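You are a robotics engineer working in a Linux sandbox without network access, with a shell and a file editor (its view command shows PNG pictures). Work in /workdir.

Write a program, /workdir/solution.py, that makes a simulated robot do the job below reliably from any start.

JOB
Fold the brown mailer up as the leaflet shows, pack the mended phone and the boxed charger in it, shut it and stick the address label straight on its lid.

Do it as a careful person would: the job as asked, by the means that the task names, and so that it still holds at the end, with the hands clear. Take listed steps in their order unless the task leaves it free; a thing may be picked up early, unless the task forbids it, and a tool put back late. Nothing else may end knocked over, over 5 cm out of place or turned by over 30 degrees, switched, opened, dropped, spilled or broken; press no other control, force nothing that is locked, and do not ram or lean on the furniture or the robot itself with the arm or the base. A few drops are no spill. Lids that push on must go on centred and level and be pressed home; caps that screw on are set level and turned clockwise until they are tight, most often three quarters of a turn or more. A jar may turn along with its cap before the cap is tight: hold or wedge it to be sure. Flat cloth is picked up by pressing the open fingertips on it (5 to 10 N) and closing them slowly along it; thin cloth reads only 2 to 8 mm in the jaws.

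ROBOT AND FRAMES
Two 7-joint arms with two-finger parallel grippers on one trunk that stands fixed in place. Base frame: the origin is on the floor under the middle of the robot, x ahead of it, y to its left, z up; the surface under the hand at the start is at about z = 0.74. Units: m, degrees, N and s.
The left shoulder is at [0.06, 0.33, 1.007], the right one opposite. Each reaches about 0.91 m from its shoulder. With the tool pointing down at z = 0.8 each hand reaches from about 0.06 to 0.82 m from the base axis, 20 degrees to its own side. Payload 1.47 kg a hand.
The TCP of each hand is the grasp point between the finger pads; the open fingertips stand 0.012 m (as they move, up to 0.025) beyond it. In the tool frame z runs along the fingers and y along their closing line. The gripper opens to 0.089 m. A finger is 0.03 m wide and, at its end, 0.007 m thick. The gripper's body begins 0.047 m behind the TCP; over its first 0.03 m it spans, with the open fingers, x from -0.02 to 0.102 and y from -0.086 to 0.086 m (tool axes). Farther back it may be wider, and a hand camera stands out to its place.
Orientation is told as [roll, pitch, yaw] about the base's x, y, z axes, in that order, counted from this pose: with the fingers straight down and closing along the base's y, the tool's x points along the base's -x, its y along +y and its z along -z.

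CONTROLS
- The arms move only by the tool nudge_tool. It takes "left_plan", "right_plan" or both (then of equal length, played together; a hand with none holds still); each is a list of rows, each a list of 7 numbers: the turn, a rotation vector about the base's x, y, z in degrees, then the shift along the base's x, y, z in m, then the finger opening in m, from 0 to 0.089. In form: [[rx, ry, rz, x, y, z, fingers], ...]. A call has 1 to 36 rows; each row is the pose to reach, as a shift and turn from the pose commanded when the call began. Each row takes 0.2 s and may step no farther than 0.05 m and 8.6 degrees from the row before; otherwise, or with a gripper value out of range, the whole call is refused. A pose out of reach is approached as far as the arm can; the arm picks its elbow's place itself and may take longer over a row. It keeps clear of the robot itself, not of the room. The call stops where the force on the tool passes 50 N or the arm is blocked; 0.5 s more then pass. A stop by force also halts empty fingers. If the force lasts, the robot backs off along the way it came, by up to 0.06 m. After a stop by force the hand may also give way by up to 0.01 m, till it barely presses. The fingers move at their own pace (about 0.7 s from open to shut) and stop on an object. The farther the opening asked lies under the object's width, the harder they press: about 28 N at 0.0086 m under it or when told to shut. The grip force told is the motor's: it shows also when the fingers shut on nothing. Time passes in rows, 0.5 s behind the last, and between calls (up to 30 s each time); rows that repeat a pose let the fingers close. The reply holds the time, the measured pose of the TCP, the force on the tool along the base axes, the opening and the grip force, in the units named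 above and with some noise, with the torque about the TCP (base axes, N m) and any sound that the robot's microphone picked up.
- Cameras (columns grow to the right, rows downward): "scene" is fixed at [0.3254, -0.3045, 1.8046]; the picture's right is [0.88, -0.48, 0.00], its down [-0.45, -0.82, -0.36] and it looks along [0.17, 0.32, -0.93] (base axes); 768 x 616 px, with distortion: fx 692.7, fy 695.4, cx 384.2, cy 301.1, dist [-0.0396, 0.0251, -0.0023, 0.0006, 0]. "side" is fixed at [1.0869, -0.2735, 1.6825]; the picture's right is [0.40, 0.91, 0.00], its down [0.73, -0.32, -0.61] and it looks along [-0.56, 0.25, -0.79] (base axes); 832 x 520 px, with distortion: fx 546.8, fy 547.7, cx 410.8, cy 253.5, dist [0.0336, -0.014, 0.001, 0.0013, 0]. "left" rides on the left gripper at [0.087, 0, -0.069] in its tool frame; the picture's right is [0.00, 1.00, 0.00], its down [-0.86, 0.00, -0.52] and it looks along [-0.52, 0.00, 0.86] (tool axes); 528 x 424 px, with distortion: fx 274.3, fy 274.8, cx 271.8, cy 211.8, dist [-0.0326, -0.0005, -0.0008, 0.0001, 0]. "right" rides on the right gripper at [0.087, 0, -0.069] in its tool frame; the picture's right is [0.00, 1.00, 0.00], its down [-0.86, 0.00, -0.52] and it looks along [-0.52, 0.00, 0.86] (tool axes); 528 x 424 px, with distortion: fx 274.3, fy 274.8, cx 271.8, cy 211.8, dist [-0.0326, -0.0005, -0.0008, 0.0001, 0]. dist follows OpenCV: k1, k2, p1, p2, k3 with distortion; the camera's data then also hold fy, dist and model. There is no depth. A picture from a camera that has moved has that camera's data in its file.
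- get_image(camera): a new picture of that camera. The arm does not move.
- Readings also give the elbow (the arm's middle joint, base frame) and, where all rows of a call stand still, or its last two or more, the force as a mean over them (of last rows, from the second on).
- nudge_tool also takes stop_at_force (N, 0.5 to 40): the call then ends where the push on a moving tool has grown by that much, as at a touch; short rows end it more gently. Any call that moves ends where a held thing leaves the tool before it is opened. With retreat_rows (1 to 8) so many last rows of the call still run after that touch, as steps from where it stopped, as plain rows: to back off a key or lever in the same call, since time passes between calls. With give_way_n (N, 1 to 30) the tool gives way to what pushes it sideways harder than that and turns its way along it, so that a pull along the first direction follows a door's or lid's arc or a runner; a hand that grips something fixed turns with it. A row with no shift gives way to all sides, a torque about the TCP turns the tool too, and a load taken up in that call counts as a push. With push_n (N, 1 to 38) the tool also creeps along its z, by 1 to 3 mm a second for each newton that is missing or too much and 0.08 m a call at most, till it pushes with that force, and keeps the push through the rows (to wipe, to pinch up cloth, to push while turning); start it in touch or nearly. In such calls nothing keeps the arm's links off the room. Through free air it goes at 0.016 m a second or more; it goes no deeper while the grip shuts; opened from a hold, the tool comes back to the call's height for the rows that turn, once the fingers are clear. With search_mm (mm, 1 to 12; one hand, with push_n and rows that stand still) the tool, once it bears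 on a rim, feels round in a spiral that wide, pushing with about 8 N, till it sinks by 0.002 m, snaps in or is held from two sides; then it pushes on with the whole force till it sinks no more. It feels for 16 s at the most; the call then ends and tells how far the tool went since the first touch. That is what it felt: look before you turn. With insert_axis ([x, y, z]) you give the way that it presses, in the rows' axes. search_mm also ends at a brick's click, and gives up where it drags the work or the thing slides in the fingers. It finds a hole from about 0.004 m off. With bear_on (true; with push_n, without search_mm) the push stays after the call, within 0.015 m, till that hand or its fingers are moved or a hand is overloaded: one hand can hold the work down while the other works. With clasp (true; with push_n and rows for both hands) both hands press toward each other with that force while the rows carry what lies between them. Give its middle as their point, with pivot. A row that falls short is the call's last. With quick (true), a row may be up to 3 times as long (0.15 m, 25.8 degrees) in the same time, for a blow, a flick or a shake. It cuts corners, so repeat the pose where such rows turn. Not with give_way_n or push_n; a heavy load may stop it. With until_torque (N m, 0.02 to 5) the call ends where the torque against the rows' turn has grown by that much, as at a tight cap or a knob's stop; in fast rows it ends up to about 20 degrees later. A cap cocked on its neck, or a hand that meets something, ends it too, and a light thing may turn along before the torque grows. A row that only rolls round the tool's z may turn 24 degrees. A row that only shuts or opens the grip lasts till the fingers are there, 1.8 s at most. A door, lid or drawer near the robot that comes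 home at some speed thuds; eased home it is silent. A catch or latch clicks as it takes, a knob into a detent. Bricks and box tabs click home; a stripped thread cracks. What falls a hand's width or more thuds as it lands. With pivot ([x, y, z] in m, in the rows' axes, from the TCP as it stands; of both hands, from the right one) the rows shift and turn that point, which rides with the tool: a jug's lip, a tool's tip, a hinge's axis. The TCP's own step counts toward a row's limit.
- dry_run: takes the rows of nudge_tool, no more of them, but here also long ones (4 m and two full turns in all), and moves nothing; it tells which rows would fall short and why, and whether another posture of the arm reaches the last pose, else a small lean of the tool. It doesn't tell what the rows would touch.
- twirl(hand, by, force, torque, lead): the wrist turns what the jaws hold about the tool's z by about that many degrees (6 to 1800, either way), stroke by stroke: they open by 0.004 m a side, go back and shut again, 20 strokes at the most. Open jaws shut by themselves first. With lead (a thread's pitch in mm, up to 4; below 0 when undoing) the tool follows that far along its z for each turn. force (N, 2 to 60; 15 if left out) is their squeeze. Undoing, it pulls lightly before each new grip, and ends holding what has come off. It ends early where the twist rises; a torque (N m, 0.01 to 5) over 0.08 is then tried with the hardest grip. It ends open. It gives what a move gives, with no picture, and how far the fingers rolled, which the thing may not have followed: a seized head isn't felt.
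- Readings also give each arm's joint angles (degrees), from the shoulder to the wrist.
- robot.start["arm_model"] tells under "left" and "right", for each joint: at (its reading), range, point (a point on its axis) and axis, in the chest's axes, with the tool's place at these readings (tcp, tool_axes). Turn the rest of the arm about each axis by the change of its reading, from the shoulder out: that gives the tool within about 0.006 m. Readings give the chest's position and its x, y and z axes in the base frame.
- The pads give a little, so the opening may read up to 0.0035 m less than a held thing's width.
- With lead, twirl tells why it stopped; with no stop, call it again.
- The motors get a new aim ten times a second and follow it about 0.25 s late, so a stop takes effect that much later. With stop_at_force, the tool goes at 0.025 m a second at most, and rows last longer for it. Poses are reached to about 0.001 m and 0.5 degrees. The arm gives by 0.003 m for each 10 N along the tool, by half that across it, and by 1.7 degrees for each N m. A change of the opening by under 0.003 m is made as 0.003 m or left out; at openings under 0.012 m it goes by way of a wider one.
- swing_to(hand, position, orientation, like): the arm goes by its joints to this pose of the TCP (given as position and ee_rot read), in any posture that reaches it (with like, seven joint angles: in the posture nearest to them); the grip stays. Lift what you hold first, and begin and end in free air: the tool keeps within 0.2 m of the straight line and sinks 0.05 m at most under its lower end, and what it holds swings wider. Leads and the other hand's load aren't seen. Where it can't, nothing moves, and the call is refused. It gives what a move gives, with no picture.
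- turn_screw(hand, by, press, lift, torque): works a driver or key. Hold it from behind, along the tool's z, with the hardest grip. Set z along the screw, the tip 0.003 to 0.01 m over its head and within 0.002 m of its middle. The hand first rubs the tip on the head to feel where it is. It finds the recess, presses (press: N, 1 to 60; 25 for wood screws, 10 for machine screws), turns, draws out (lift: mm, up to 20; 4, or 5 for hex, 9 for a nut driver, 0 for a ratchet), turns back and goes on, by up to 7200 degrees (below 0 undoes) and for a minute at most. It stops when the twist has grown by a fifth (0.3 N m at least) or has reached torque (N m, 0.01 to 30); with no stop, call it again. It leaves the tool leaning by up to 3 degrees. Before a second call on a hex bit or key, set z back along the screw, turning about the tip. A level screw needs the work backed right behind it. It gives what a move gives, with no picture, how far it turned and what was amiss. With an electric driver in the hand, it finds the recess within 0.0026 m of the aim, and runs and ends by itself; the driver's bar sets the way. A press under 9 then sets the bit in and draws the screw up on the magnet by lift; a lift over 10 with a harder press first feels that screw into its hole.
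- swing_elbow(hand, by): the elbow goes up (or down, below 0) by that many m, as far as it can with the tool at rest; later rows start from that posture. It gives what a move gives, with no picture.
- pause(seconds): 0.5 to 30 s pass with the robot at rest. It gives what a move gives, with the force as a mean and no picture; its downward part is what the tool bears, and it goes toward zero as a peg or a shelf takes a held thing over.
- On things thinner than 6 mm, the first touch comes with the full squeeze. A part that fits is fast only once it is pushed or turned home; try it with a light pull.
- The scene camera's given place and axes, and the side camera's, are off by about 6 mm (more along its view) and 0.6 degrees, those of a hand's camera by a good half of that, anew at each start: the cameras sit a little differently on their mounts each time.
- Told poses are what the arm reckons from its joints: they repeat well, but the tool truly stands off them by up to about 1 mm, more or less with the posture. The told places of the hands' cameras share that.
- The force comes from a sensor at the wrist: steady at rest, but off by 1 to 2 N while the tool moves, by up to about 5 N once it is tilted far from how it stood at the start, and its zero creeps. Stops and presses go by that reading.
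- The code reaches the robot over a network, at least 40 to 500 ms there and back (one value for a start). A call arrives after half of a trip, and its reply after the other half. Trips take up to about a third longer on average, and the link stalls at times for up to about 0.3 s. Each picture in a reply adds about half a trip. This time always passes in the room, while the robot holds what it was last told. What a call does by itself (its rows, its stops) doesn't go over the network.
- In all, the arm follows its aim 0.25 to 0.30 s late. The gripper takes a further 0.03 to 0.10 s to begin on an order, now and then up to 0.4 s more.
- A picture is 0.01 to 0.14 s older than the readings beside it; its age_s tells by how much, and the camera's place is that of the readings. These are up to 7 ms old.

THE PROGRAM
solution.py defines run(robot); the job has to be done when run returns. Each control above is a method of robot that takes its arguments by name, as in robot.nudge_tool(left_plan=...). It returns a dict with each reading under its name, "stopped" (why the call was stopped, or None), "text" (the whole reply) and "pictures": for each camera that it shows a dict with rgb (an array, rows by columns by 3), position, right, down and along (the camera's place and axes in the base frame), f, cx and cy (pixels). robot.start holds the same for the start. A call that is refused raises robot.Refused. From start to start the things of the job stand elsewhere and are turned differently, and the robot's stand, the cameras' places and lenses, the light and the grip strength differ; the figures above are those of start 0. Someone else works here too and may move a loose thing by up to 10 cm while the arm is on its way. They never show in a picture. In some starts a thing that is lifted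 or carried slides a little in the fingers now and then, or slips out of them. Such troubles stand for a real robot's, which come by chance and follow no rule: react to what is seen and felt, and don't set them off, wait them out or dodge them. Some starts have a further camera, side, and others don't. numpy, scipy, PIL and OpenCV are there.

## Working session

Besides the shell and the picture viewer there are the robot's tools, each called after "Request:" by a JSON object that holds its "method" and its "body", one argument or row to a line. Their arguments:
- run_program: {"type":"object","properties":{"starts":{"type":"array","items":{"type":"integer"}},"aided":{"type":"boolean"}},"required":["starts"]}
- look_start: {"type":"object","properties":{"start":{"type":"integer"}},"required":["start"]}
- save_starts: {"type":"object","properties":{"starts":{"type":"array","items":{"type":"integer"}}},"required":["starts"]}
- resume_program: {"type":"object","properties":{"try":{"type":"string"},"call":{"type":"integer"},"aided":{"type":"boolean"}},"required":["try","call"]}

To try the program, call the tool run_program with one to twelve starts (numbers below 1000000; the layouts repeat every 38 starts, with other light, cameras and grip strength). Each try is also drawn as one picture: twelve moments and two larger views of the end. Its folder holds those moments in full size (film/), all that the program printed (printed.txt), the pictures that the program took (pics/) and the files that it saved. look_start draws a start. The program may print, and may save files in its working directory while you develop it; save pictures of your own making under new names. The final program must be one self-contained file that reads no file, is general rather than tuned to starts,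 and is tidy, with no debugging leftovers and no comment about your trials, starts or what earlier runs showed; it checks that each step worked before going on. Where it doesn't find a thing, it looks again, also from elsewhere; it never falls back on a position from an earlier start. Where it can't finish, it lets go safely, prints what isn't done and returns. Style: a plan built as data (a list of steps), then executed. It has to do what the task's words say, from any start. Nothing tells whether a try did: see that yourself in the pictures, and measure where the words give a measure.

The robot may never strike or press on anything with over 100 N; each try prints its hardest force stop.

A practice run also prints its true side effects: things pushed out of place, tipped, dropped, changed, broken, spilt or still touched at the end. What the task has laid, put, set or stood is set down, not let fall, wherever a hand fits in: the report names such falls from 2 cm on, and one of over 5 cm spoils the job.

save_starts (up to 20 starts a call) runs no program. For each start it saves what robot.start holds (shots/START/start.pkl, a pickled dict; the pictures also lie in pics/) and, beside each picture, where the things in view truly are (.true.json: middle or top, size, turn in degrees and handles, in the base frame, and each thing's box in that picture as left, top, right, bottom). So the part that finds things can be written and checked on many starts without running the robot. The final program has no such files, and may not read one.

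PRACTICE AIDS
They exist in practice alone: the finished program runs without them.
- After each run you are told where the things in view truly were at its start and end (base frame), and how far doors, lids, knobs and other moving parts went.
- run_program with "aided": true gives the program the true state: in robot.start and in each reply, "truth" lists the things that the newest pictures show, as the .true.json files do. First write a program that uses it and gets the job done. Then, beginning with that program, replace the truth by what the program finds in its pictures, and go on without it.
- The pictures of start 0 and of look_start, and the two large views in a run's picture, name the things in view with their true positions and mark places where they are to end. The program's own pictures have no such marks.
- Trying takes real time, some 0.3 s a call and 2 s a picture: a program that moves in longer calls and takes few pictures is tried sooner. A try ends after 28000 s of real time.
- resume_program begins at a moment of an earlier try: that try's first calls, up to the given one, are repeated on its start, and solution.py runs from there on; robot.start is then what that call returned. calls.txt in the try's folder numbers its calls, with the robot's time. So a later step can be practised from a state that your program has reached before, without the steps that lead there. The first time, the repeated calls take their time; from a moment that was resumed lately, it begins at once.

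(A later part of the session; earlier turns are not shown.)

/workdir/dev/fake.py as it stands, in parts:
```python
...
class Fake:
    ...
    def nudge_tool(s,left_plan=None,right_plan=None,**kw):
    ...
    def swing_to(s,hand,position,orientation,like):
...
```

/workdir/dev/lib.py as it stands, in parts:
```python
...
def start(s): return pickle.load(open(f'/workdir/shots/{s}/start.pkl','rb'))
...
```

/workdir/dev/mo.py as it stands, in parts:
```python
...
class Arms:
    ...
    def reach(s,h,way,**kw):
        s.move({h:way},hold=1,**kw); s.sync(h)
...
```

```bash
mkdir -p /workdir/src; cd /workdir; cat > src/a_base.py <<'E'
"""Fold a card mailer, pack a phone and a charger in it, shut it and stick a label on its lid.

The job is the list PLAN at the end of the file.  Lengths are in mm, angles in degrees, forces in N.
The mailer's own axes are u (from the front wall to the lid), v (to the left) and z (up from the table).
"""
import itertools
import re
from collections import namedtuple

import cv2
import numpy as np
from scipy import ndimage
from scipy.spatial.transform import Rotation

TABLE = 740.0
LEFT, RIGHT = 1, -1
SIDE = {LEFT: 'left', RIGHT: 'right'}
X, Y, Z = np.eye(3)
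DOWN = np.diag([-1.0, 1.0, -1.0])


class Trouble(Exception):
    """A step cannot go on as planned."""


# ---------------------------------------------------------------- geometry
# A hand's pose is the vector [x, y, z of the fingertips, yaw, lean toward x, lean toward y, opening].

def cosd(angle):
    return np.cos(np.radians(angle))


def sind(angle):
    return np.sin(np.radians(angle))


def wrap(angle, period=360):
    return (angle + period / 2) % period - period / 2


def rot(axis, angle):
    return Rotation.from_rotvec(np.asarray(axis, float) * np.radians(angle)).as_matrix()


def turn_between(start, end):
    return np.degrees(Rotation.from_matrix(end @ start.T).as_rotvec())


def finger_length(opening):
    """How far the fingertips stand beyond the TCP."""
    return np.interp(opening, [0, 4, 15, 30, 50, 70, 89], [24.1, 24.5, 25.2, 24.8, 22.9, 18.7, 12.3])


def attitude(pose):
    return rot([-pose[5], pose[4], 0], 1) @ rot(Z, pose[3]) @ DOWN


def tcp(pose):
    axes = attitude(pose)
    return pose[:3] - axes[:, 2] * finger_length(pose[6]), axes


def pose_like(pose, tip, axes):
    """The pose with this tip and these tool axes, and with the opening and nearly the yaw of the given one."""
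    back = -axes[:, 2]
    lean = back[:2] / max(np.hypot(*back[:2]), 1e-9) * np.degrees(np.arccos(np.clip(back[2], -1, 1)))
    spin = rot([-lean[1], lean[0], 0], -1) @ axes @ DOWN
    yaw = pose[3] + wrap(np.degrees(np.arctan2(spin[1, 0], spin[0, 0])) - pose[3])
    return np.array([*tip, yaw, *lean, pose[6]])


def shifted(pose, by):
    return np.r_[pose[:3] + by, pose[3:]]


def raised(pose, by):
    return shifted(pose, by * Z)


def at_height(pose, z):
    return raised(pose, TABLE + z - pose[2])


def opened(pose, opening):
    """Another opening with the fingertips kept in place."""
    return np.r_[pose[:6], opening]


def gripped(pose, opening):
    """Another opening with the wrist kept in place, for fingers that stop on a thing."""
    growth = finger_length(opening) - finger_length(pose[6])
    return opened(shifted(pose, attitude(pose)[:, 2] * growth), opening)


def resting(pose, z):
    """The pose at the height where its lowest fingertip corner is at z."""
    corners = np.array([(x, y * (pose[6] / 2 + 6.5), 0) for x in (-15, 15) for y in (-1, 1)])
    return at_height(pose, z - (corners @ attitude(pose).T)[:, 2].min())


def arc(centre, radius, angles, sign=1, gap=0):
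    """Points beside a panel that swings up about a crease; at angle 0 the panel lies along sign."""
    return [(centre[0] + sign * (radius * cosd(a) + gap * sind(a)), centre[1] + radius * sind(a) - gap * cosd(a))
            for a in angles]


class Frame:
    """Axes that lie on the table."""

    def __init__(self, x, y, yaw):
        self.x, self.y, self.yaw = x, y, yaw
        self.origin, self.axes = np.array([x, y, TABLE]), rot(Z, yaw)

    def place(self, points):
        return self.origin + np.asarray(points, float) @ self.axes.T

    def local(self, points):
        return (np.asarray(points, float) - self.origin) @ self.axes

    def toward(self, other, share):
        return Frame(*(self.origin + share * (other.origin - self.origin))[:2], self.yaw + share * (other.yaw - self.yaw))

    def distance(self, other):
        """How far a point 130 mm from the middle lies off, at about the most."""
        return max(np.linalg.norm(other.origin - self.origin), 2.3 * abs(wrap(other.yaw - self.yaw)))

    def carrying(self, pose, goal):
        """Where a hand's pose goes when it rides with these axes to the goal."""
        return pose_like(pose, goal.place(self.local(pose[:3])), goal.axes @ self.axes.T @ attitude(pose))

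    def pose(self, hand, at, yaw=180, lean=(0, 0), opening=0, point=(0, 0, 0)):
        """The pose that puts a point of the fingertips at a place; given for the left, mirrored for the right hand."""
        mirror = np.array([1, hand, 1])
        lean = self.axes[:2, :2] @ (mirror[:2] * lean)
        pose = np.array([0, 0, 0, 180 + hand * (yaw - 180) + self.yaw, *lean, opening], float)
        return shifted(pose, self.place(mirror * at) - attitude(pose) @ (mirror * point))


ROOM = Frame(0, 0, 0)


# ---------------------------------------------------------------- arms

class Arms:
    """Moves both hands through poses and keeps the newest readings."""

    def __init__(self, robot):
        self.robot, self.now, self.clicks = robot, robot.start, 0
        self.pose, self.aim = {}, {}
        for hand in SIDE:
            opening = min(self.opening(hand), 89)
            self.pose[hand] = np.array([0, 0, 0, 180, 0, 0, opening if opening > 4 else 0], float)
            self.sync(hand)

    def measured(self, hand):
        turn = Rotation.from_euler('xyz', self.now[SIDE[hand] + '_ee_rot'], degrees=True)
        return 1000 * np.array(self.now[SIDE[hand] + '_position']), turn.as_matrix() @ DOWN

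    def opening(self, hand):
        return 1000 * self.now[SIDE[hand] + '_opening']

    def force(self, hand):
        return np.array(self.now[SIDE[hand] + '_ft_force'])

    def joints(self, hand):
        return np.array(self.now[SIDE[hand] + '_joint angles'], float)

    def sync(self, hand):
        """Take the measured pose as the commanded one."""
        place, axes = self.aim[hand] = self.measured(hand)
        self.pose[hand] = pose_like(self.pose[hand], place + axes[:, 2] * finger_length(self.pose[hand][6]), axes)

    def rows(self, ways, step, turn):
        """Cut the ways of one or both hands into rows of at most this step and turn."""
        rows, last = [], {hand: self.pose[hand] for hand in ways}
        for i in range(max(map(len, ways.values()))):
            goal = {hand: way[min(i, len(way) - 1)] for hand, way in ways.items()}
            need = max(max(np.linalg.norm(tcp(goal[h])[0] - tcp(last[h])[0]) / step,
                           np.linalg.norm(goal[h][3:6] - last[h][3:6]) / turn) for h in ways)
            count = max(1, int(np.ceil(need - 1e-6)))
            rows += [{h: last[h] + (goal[h] - last[h]) * k / count for h in ways} for k in range(1, count + 1)]
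            last = goal
        return rows

    def plan_row(self, hand, pose):
        place, axes = tcp(pose)
        return [*turn_between(self.aim[hand][1], axes).tolist(), *((place - self.aim[hand][0]) / 1000).tolist(),
                float(np.clip(pose[6], 0, 89)) / 1000]

    def move(self, ways, step=40, turn=7.5, dwell=0, loaded=False, **options):
        """Go through the poses {hand: [pose, ...]}.  Tells whether the end was reached without an asked-for stop."""
        rows = self.rows(ways, step, turn)
        rows += rows[-1:] * dwell
        setbacks = 0
        while rows:
            far = [any(np.linalg.norm(turn_between(self.aim[h][1], attitude(row[h]))) > 170 for h in ways)
                   for row in rows[:36]]
            part = rows[:far.index(True)] if any(far) else rows[:36]
            plans = {SIDE[h] + '_plan': [self.plan_row(h, row[h]) for row in part] for h in ways}
            self.now = self.robot.nudge_tool(**plans, **options)
            self.clicks += 'heard: click' in self.now['text']
            short = re.search(r'out of reach.*', self.now['text'])
            why = self.now['stopped'] or (short and short.group())
            for hand in ways:
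                self.pose[hand], self.aim[hand] = part[-1][hand], tcp(part[-1][hand])
                if why or 'push_n' in options:
                    self.sync(hand)
            if not why:
                rows = rows[len(part):]
                continue
            if 'as was asked' in why:
                return False
            setbacks += 1
            if setbacks > 6 or not ('out of reach' in why or 'left the tool' in why and not loaded):
                raise Trouble(why)
            rest = rows[int(re.search(r'row (\d+)', why).group(1)):]
            rows = self.rows({h: [row[h] for row in rest] for h in ways}, step, turn) if rest else []
        return True

    def go(self, hand, *way, **options):
        return self.move({hand: way}, **options)

    def settle(self, hand, *way, **options):
        """Move, come to rest and count from the measured pose."""
        self.go(hand, *way, dwell=1, **options)
        self.sync(hand)

    def bear(self, hand, force):
        """Press straight down and keep pressing."""
        self.go(hand, self.pose[hand], dwell=6, push_n=force, bear_on=True, insert_axis=[0, 0, -1])

    def press(self, hand, pose, force):
        self.settle(hand, raised(pose, 20), raised(pose, 4))
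        self.bear(hand, force)

    def lift(self, hand, by=25):
        self.settle(hand, raised(self.pose[hand], by), step=15)

    def chain(self, hand, joints):
        """The TCP, the tool's axes, and each joint's axis and place at these joint angles."""
        model = self.robot.start['arm_model'][SIDE[hand]]
        turn, shift, axes, points = np.eye(3), 1000 * np.array(self.robot.start['chest position']), [], []
        for axis, point, zero, angle in zip(np.array(model['axis']), 1000 * np.array(model['point']), model['at'], joints):
            axes.append(turn @ axis)
            points.append(turn @ point + shift)
            own = rot(axis / np.linalg.norm(axis), angle - zero)
            turn, shift = turn @ own, shift + turn @ (point - own @ point)
        return (turn @ model['tcp'] * 1000 + shift, turn @ np.array(model['tool_axes']).T,
                np.array(axes), np.array(points))

    def solve(self, hand, pose, joints):
        """Joint angles near the given ones that reach the pose with the third joint kept, and the miss."""
        place, axes = tcp(pose)
        joints, free = np.array(joints, float), [0, 1, 3, 4, 5, 6]
        for _ in range(60):
            at, tool, hinges, points = self.chain(hand, joints)
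            miss = np.r_[place - at, 200 * np.radians(turn_between(tool, axes))]
            if np.abs(miss).max() < 1:
                break
            slope = np.vstack([np.cross(hinges, at - points).T, 200 * hinges.T])[:, free]
            change = slope.T @ np.linalg.solve(slope @ slope.T + 100 * np.eye(6), miss)
            joints[free] += np.degrees(change) * min(1, 0.4 / np.abs(change).max())
            joints[[4, 6]] = wrap(joints[[4, 6]])
            joints[[3, 5]] = np.clip(joints[[3, 5]], (20, 2 if joints[5] > 0 else -95), 178)
        return joints, np.abs(miss).max()

    def posture(self, hand, pose):
        """The elbow-up posture for a pose with the least twisted forearm."""
        found = [self.solve(hand, pose, [20, 10, 0, 130, twist, 50, 0]) for twist in (0, 90, -90)]
        return min(found, key=lambda f: (round(f[1] / 10), abs(f[0][4])))[0]

    def swing(self, hand, pose, posture=None):
        """Go by the joints, through free air, with the opening as it is."""
        pose = opened(pose, self.pose[hand][6])
        place, axes = tcp(pose)
        posture = self.posture(hand, pose) if posture is None else posture
        self.now = self.robot.swing_to(
            hand=SIDE[hand], position=(place / 1000).tolist(), like=posture.tolist(),
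            orientation=Rotation.from_matrix(axes @ DOWN).as_euler('xyz', degrees=True).tolist())
        self.pose[hand], self.aim[hand] = pose, (place, axes)
        if self.now['stopped']:
            self.sync(hand)
            raise Trouble(self.now['stopped'])

E
grep -n "sweeps\|swing" runs/06[0-9]_start5/printed.txt | head -5; grep -h "swing" runs/04[46]_start5/printed.txt | head -20; cat runs/046_start5/printed.txt | grep -v swing | cut -c1-170 | head -70
```

```text
runs/062_start5/printed.txt:4:  swing l 3.7s [  7   0 -11 133  46  62 -34] off11 err0.8 zmin150 lidzone 0 elb0.33 
runs/065_start5/printed.txt:7:  swing l 3.8s [  7  -1 -11 134  47  61 -34] off11 err0.3 zmin150 lidzone 0 elb0.33 
  swing l 4.1s [ 14 -17   1 132   0  65  15] off1 err0.5 zmin219 lidzone 0 elb0.35 
  swing r 3.1s [ 15 -17   0 132   0  65  15] off0 err0.5 zmin218 lidzone 0 elb0.38 
  swing l 2.7s [ 44   0   3 146 -89  31 121] off3 err0.6 zmin100 lidzone 7 elb0.29 
  swing r 2.6s [ 20  37   1  66   0  77 112] off1 err0.5 zmin190 lidzone 7 elb0.30 
  swing l 5.6s [  41    1    8  142 -100   38 -131] off8 err0.4 zmin93 lidzone 0 elb0.30 
  swing l 5.6s [ 41  -2   4 147 -91  29 120] off4 err0.6 zmin94 lidzone 0 elb0.30 
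  swing r 5.9s [  17   -1    0  119    0   62 -156] off0 err0.4 zmin181 lidzone 0 elb0.32 
  swing l 1.4s [ 15 -18   0 130   0  67  15] off0 err0.4 zmin169 lidzone 0 elb0.34 
  swing l 3.5s [  -6   11    0  126   60   69 -124] off0 err0.6 zmin149 lidzone 0 elb0.34 
  swing l 3.6s [ 14 -18   1 130   0  67  15] off1 err0.5 zmin149 lidzone 0 elb0.34 
  swing l 2.6s [ 12  -4   8 127   1  57 108] off8 err1.1 zmin169 lidzone 0 elb0.34 
  swing l 5.9s [  24   -9   -3  128   -1   62 -154] off3 err0.4 zmin171 lidzone 0 elb0.33 
  swing r 5.0s [ 14 -18   1 130   0  67  15] off1 err0.6 zmin180 lidzone 0 elb0.34 
  swing r 3.5s [  -1    4   -9  135   63   68 -125] off9 err0.5 zmin149 lidzone 0 elb0.34 
  swing r 3.6s [ 14 -18   1 130   1  67  14] off1 err0.4 zmin149 lidzone 0 elb0.34 
  swing r 2.7s [ 15 -10   3 134   1  57 113] off3 err0.2 zmin170 lidzone 0 elb0.34 
  swing l 5.9s [ 13  -9   6 132   1  57 103] off6 err0.4 zmin169 lidzone 0 elb0.33 
  swing r 2.5s [ 43 -11   2 155 -80  40 100] off2 err0.3 zmin115 lidzone 0 elb0.33 
  swing r 3.5s [  4   0 -11 134  50  65 -39] off11 err0.4 zmin82 lidzone 0 elb0.35 
  swing l 3.7s [  -8    1    1  138   61   69 -126] off1 err0.6 zmin132 lidzone 0 elb0.34 
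## resumed [0.458, -0.019, 0.741] -91.0 0 F=76 B=74 lbe=-11 rbe=-11
ear | l -39 65 19 F2.1 0.3 0.0 o0.0 | r 4 -71 2 F-1.9 -0.2 14.6 o44.8
## ear [0.459, -0.02, 0.741] -91.0 0 F=67 B=74 lfe=163 lbe=-11 rbe=-11
## free [0.459, -0.02, 0.741] -91.0 0 F=67 B=74 lfe=85 lbe=-11 rbe=-11
ear | l 31 63 19 F-0.1 0.4 -0.2 o0.0 | r 4 -71 2 F-1.9 -0.2 14.4 o44.8
## ear [0.459, -0.02, 0.741] -91.0 0 F=69 B=72 lfe=96 lbe=150 rbe=-11
## free [0.459, -0.02, 0.741] -91.0 0 F=69 B=71 lbe=78 rbe=-11
flap | l -46 108 31 F-2.7 10.6 2.2 o0.0 | r 6 -75 3 F0.8 -4.1 14.7 o44.8
## flap [0.461, -0.026, 0.743] -91.0 1 F=69 B=71 lfe=86 lbe=86 rbe=-11 lo=82
   J [ 45  10   7 146 -88  44 119] [  19   20   11  130   -8   30 -150]
## free [0.462, -0.026, 0.741] -92.0 0 F=69 B=71 lfe=85 rbe=-11
## hold? [0.46, -0.026, 0.741] -92.0 0 lfe=85 rbe=-11 lo=39
hold | l 1 34 3 F-5.9 3.0 20.2 o45.1 | r -14 -193 180 F-0.3 -0.3 -0.1 o0.0
## held [0.461, -0.027, 0.741] -92.0 0 F=69 B=71 lfe=85 lbe=78 rbe=-11 lo=38
## eased [0.461, -0.027, 0.741] -92.0 0 F=69 B=71 lfe=85 lbe=78 rbe=-11 lo=38
## slid [0.461, -0.015, 0.741] -92.0 0 F=69 B=71 lfe=84 lbe=78 lo=36
## slid [0.46, -0.007, 0.741] -90.0 0 F=69 B=71 lfe=79 lbe=78 lo=36
## held [0.46, -0.007, 0.741] -90.0 0 F=69 B=71 lfe=79 lbe=78 lo=36
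ear | l -4 58 3 F-0.7 -0.6 13.4 o44.8 | r -39 -65 19 F1.6 -0.3 0.8 o0.0
## ear [0.46, -0.007, 0.741] -90.0 0 F=66 B=71 lfe=78 rfe=162 lbe=78 rbe=-11 lo=36
## free [0.46, -0.007, 0.741] -90.0 0 F=66 B=71 lfe=78 rfe=84 lbe=78 rbe=-11 lo=36
ear | l -4 58 3 F-0.7 -0.7 13.2 o44.8 | r 31 -63 19 F-0.4 -0.6 0.5 o0.0
## ear [0.46, -0.007, 0.741] -90.0 0 F=67 B=71 lfe=78 rfe=95 lbe=78 rbe=150 lo=36
## free [0.46, -0.007, 0.741] -90.0 0 F=67 B=71 lfe=78 lbe=78 rbe=78 lo=36
flap | l -3 63 3 F1.8 4.7 15.1 o44.8 | r -47 -109 30 F-2.8 -10.4 1.4 o0.0
## flap [0.462, 0.0, 0.742] -90.0 1 F=68 B=71 lfe=78 rfe=85 lbe=78 rbe=85 lo=36 ro=80
   J [  28   22    6  126   -6   32 -133] [ 40   8   9 150 -92  44 122]
## free [0.462, 0.0, 0.741] -89.0 0 F=68 B=71 lfe=78 rfe=84 lbe=78 lo=36
## over [0.46, -0.001, 0.741] -89.0 0 F=68 lfe=78 rfe=84 rbe=78 ro=38
touch | l 0 94 58 F0.3 0.6 9.3 o91.4 | r -74 -150 140 F-0.1 -0.2 0.2 o0.0
## touch [0.46, -0.001, 0.742] -89.0 0 F=78 B=76 lid=-2 lfe=80 rfe=84 lbe=79 lo=36
closed | l -2 93 51 F-0.3 1.2 7.2 o51.1 | r -74 -150 140 F0.1 -0.1 0.2 o0.0
## closed [0.46, -0.001, 0.741] -89.0 0 F=88 B=83 lid=-3 lfe=83 lbe=79 lo=34
closed | l -2 92 50 F-0.3 2.1 6.9 o38.5 | r -74 -149 140 F0.0 -0.1 0.1 o0.0
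## closed [0.46, -0.001, 0.741] -89.0 0 F=90 B=84 lid=-3 lfe=85 lbe=81 lo=31
in | l -1 84 49 F-0.4 3.0 9.1 o38.8 | r -74 -149 140 F0.1 -0.2 0.2 o0.0
## square [0.459, -0.002, 0.741] -90.0 0 F=90 B=84 lid=-3 lfe=96 lbe=88 lo=31
in | l -5 86 44 F-0.4 0.3 0.4 o40.3 | r 2 -86 65 F0.5 -0.4 -0.2 o44.4
## in [0.46, 0.106, 0.743] -90.0 1 F=77 B=80 lfe=85 rfe=84 lbe=78 rbe=78 ro=45
roll | l -5 86 44 F-0.3 0.3 0.8 o40.3 | r 2 -79 54 F0.0 -0.1 0.0 o35.7
## roll [0.463, 0.141, 0.741] -91.0 0 F=77 B=79 lfe=84 rfe=84 lbe=78 rbe=77 ro=33
roll | l -5 86 44 F-0.5 0.4 0.5 o40.3 | r 2 -81 43 F0.1 -0.2 0.1 o28.0
## roll [0.465, 0.152, 0.741] -92.0 0 F=77 B=79 lfe=84 rfe=84 rbe=77 ro=28
roll | l -5 86 44 F-0.3 0.3 0.7 o40.3 | r 2 -87 38 F0.1 -0.5 0.3 o17.1
## roll [0.465, 0.152, 0.741] -92.0 0 F=77 B=79 lfe=84 rfe=84 rbe=77 ro=28
   J [ 24  14   8 129  -3  37 125] [ 37  15  -6 128   2  37  29]
pinch | l -5 86 44 F-0.3 0.4 0.6 o40.3 | r 2 -90 37 F-0.1 -0.4 0.2 o17.1
## pinched [0.465, 0.152, 0.741] -92.0 0 F=77 B=79 lfe=84 rfe=84 rbe=77 ro=28
pinch | l -5 86 44 F-0.3 0.4 0.5 o40.3 | r 2 -90 37 F0.0 -0.3 0.1 o11.9
## pinched [0.465, 0.152, 0.741] -92.0 0 F=77 B=79 lfe=84 rfe=84 rbe=77 ro=28
```

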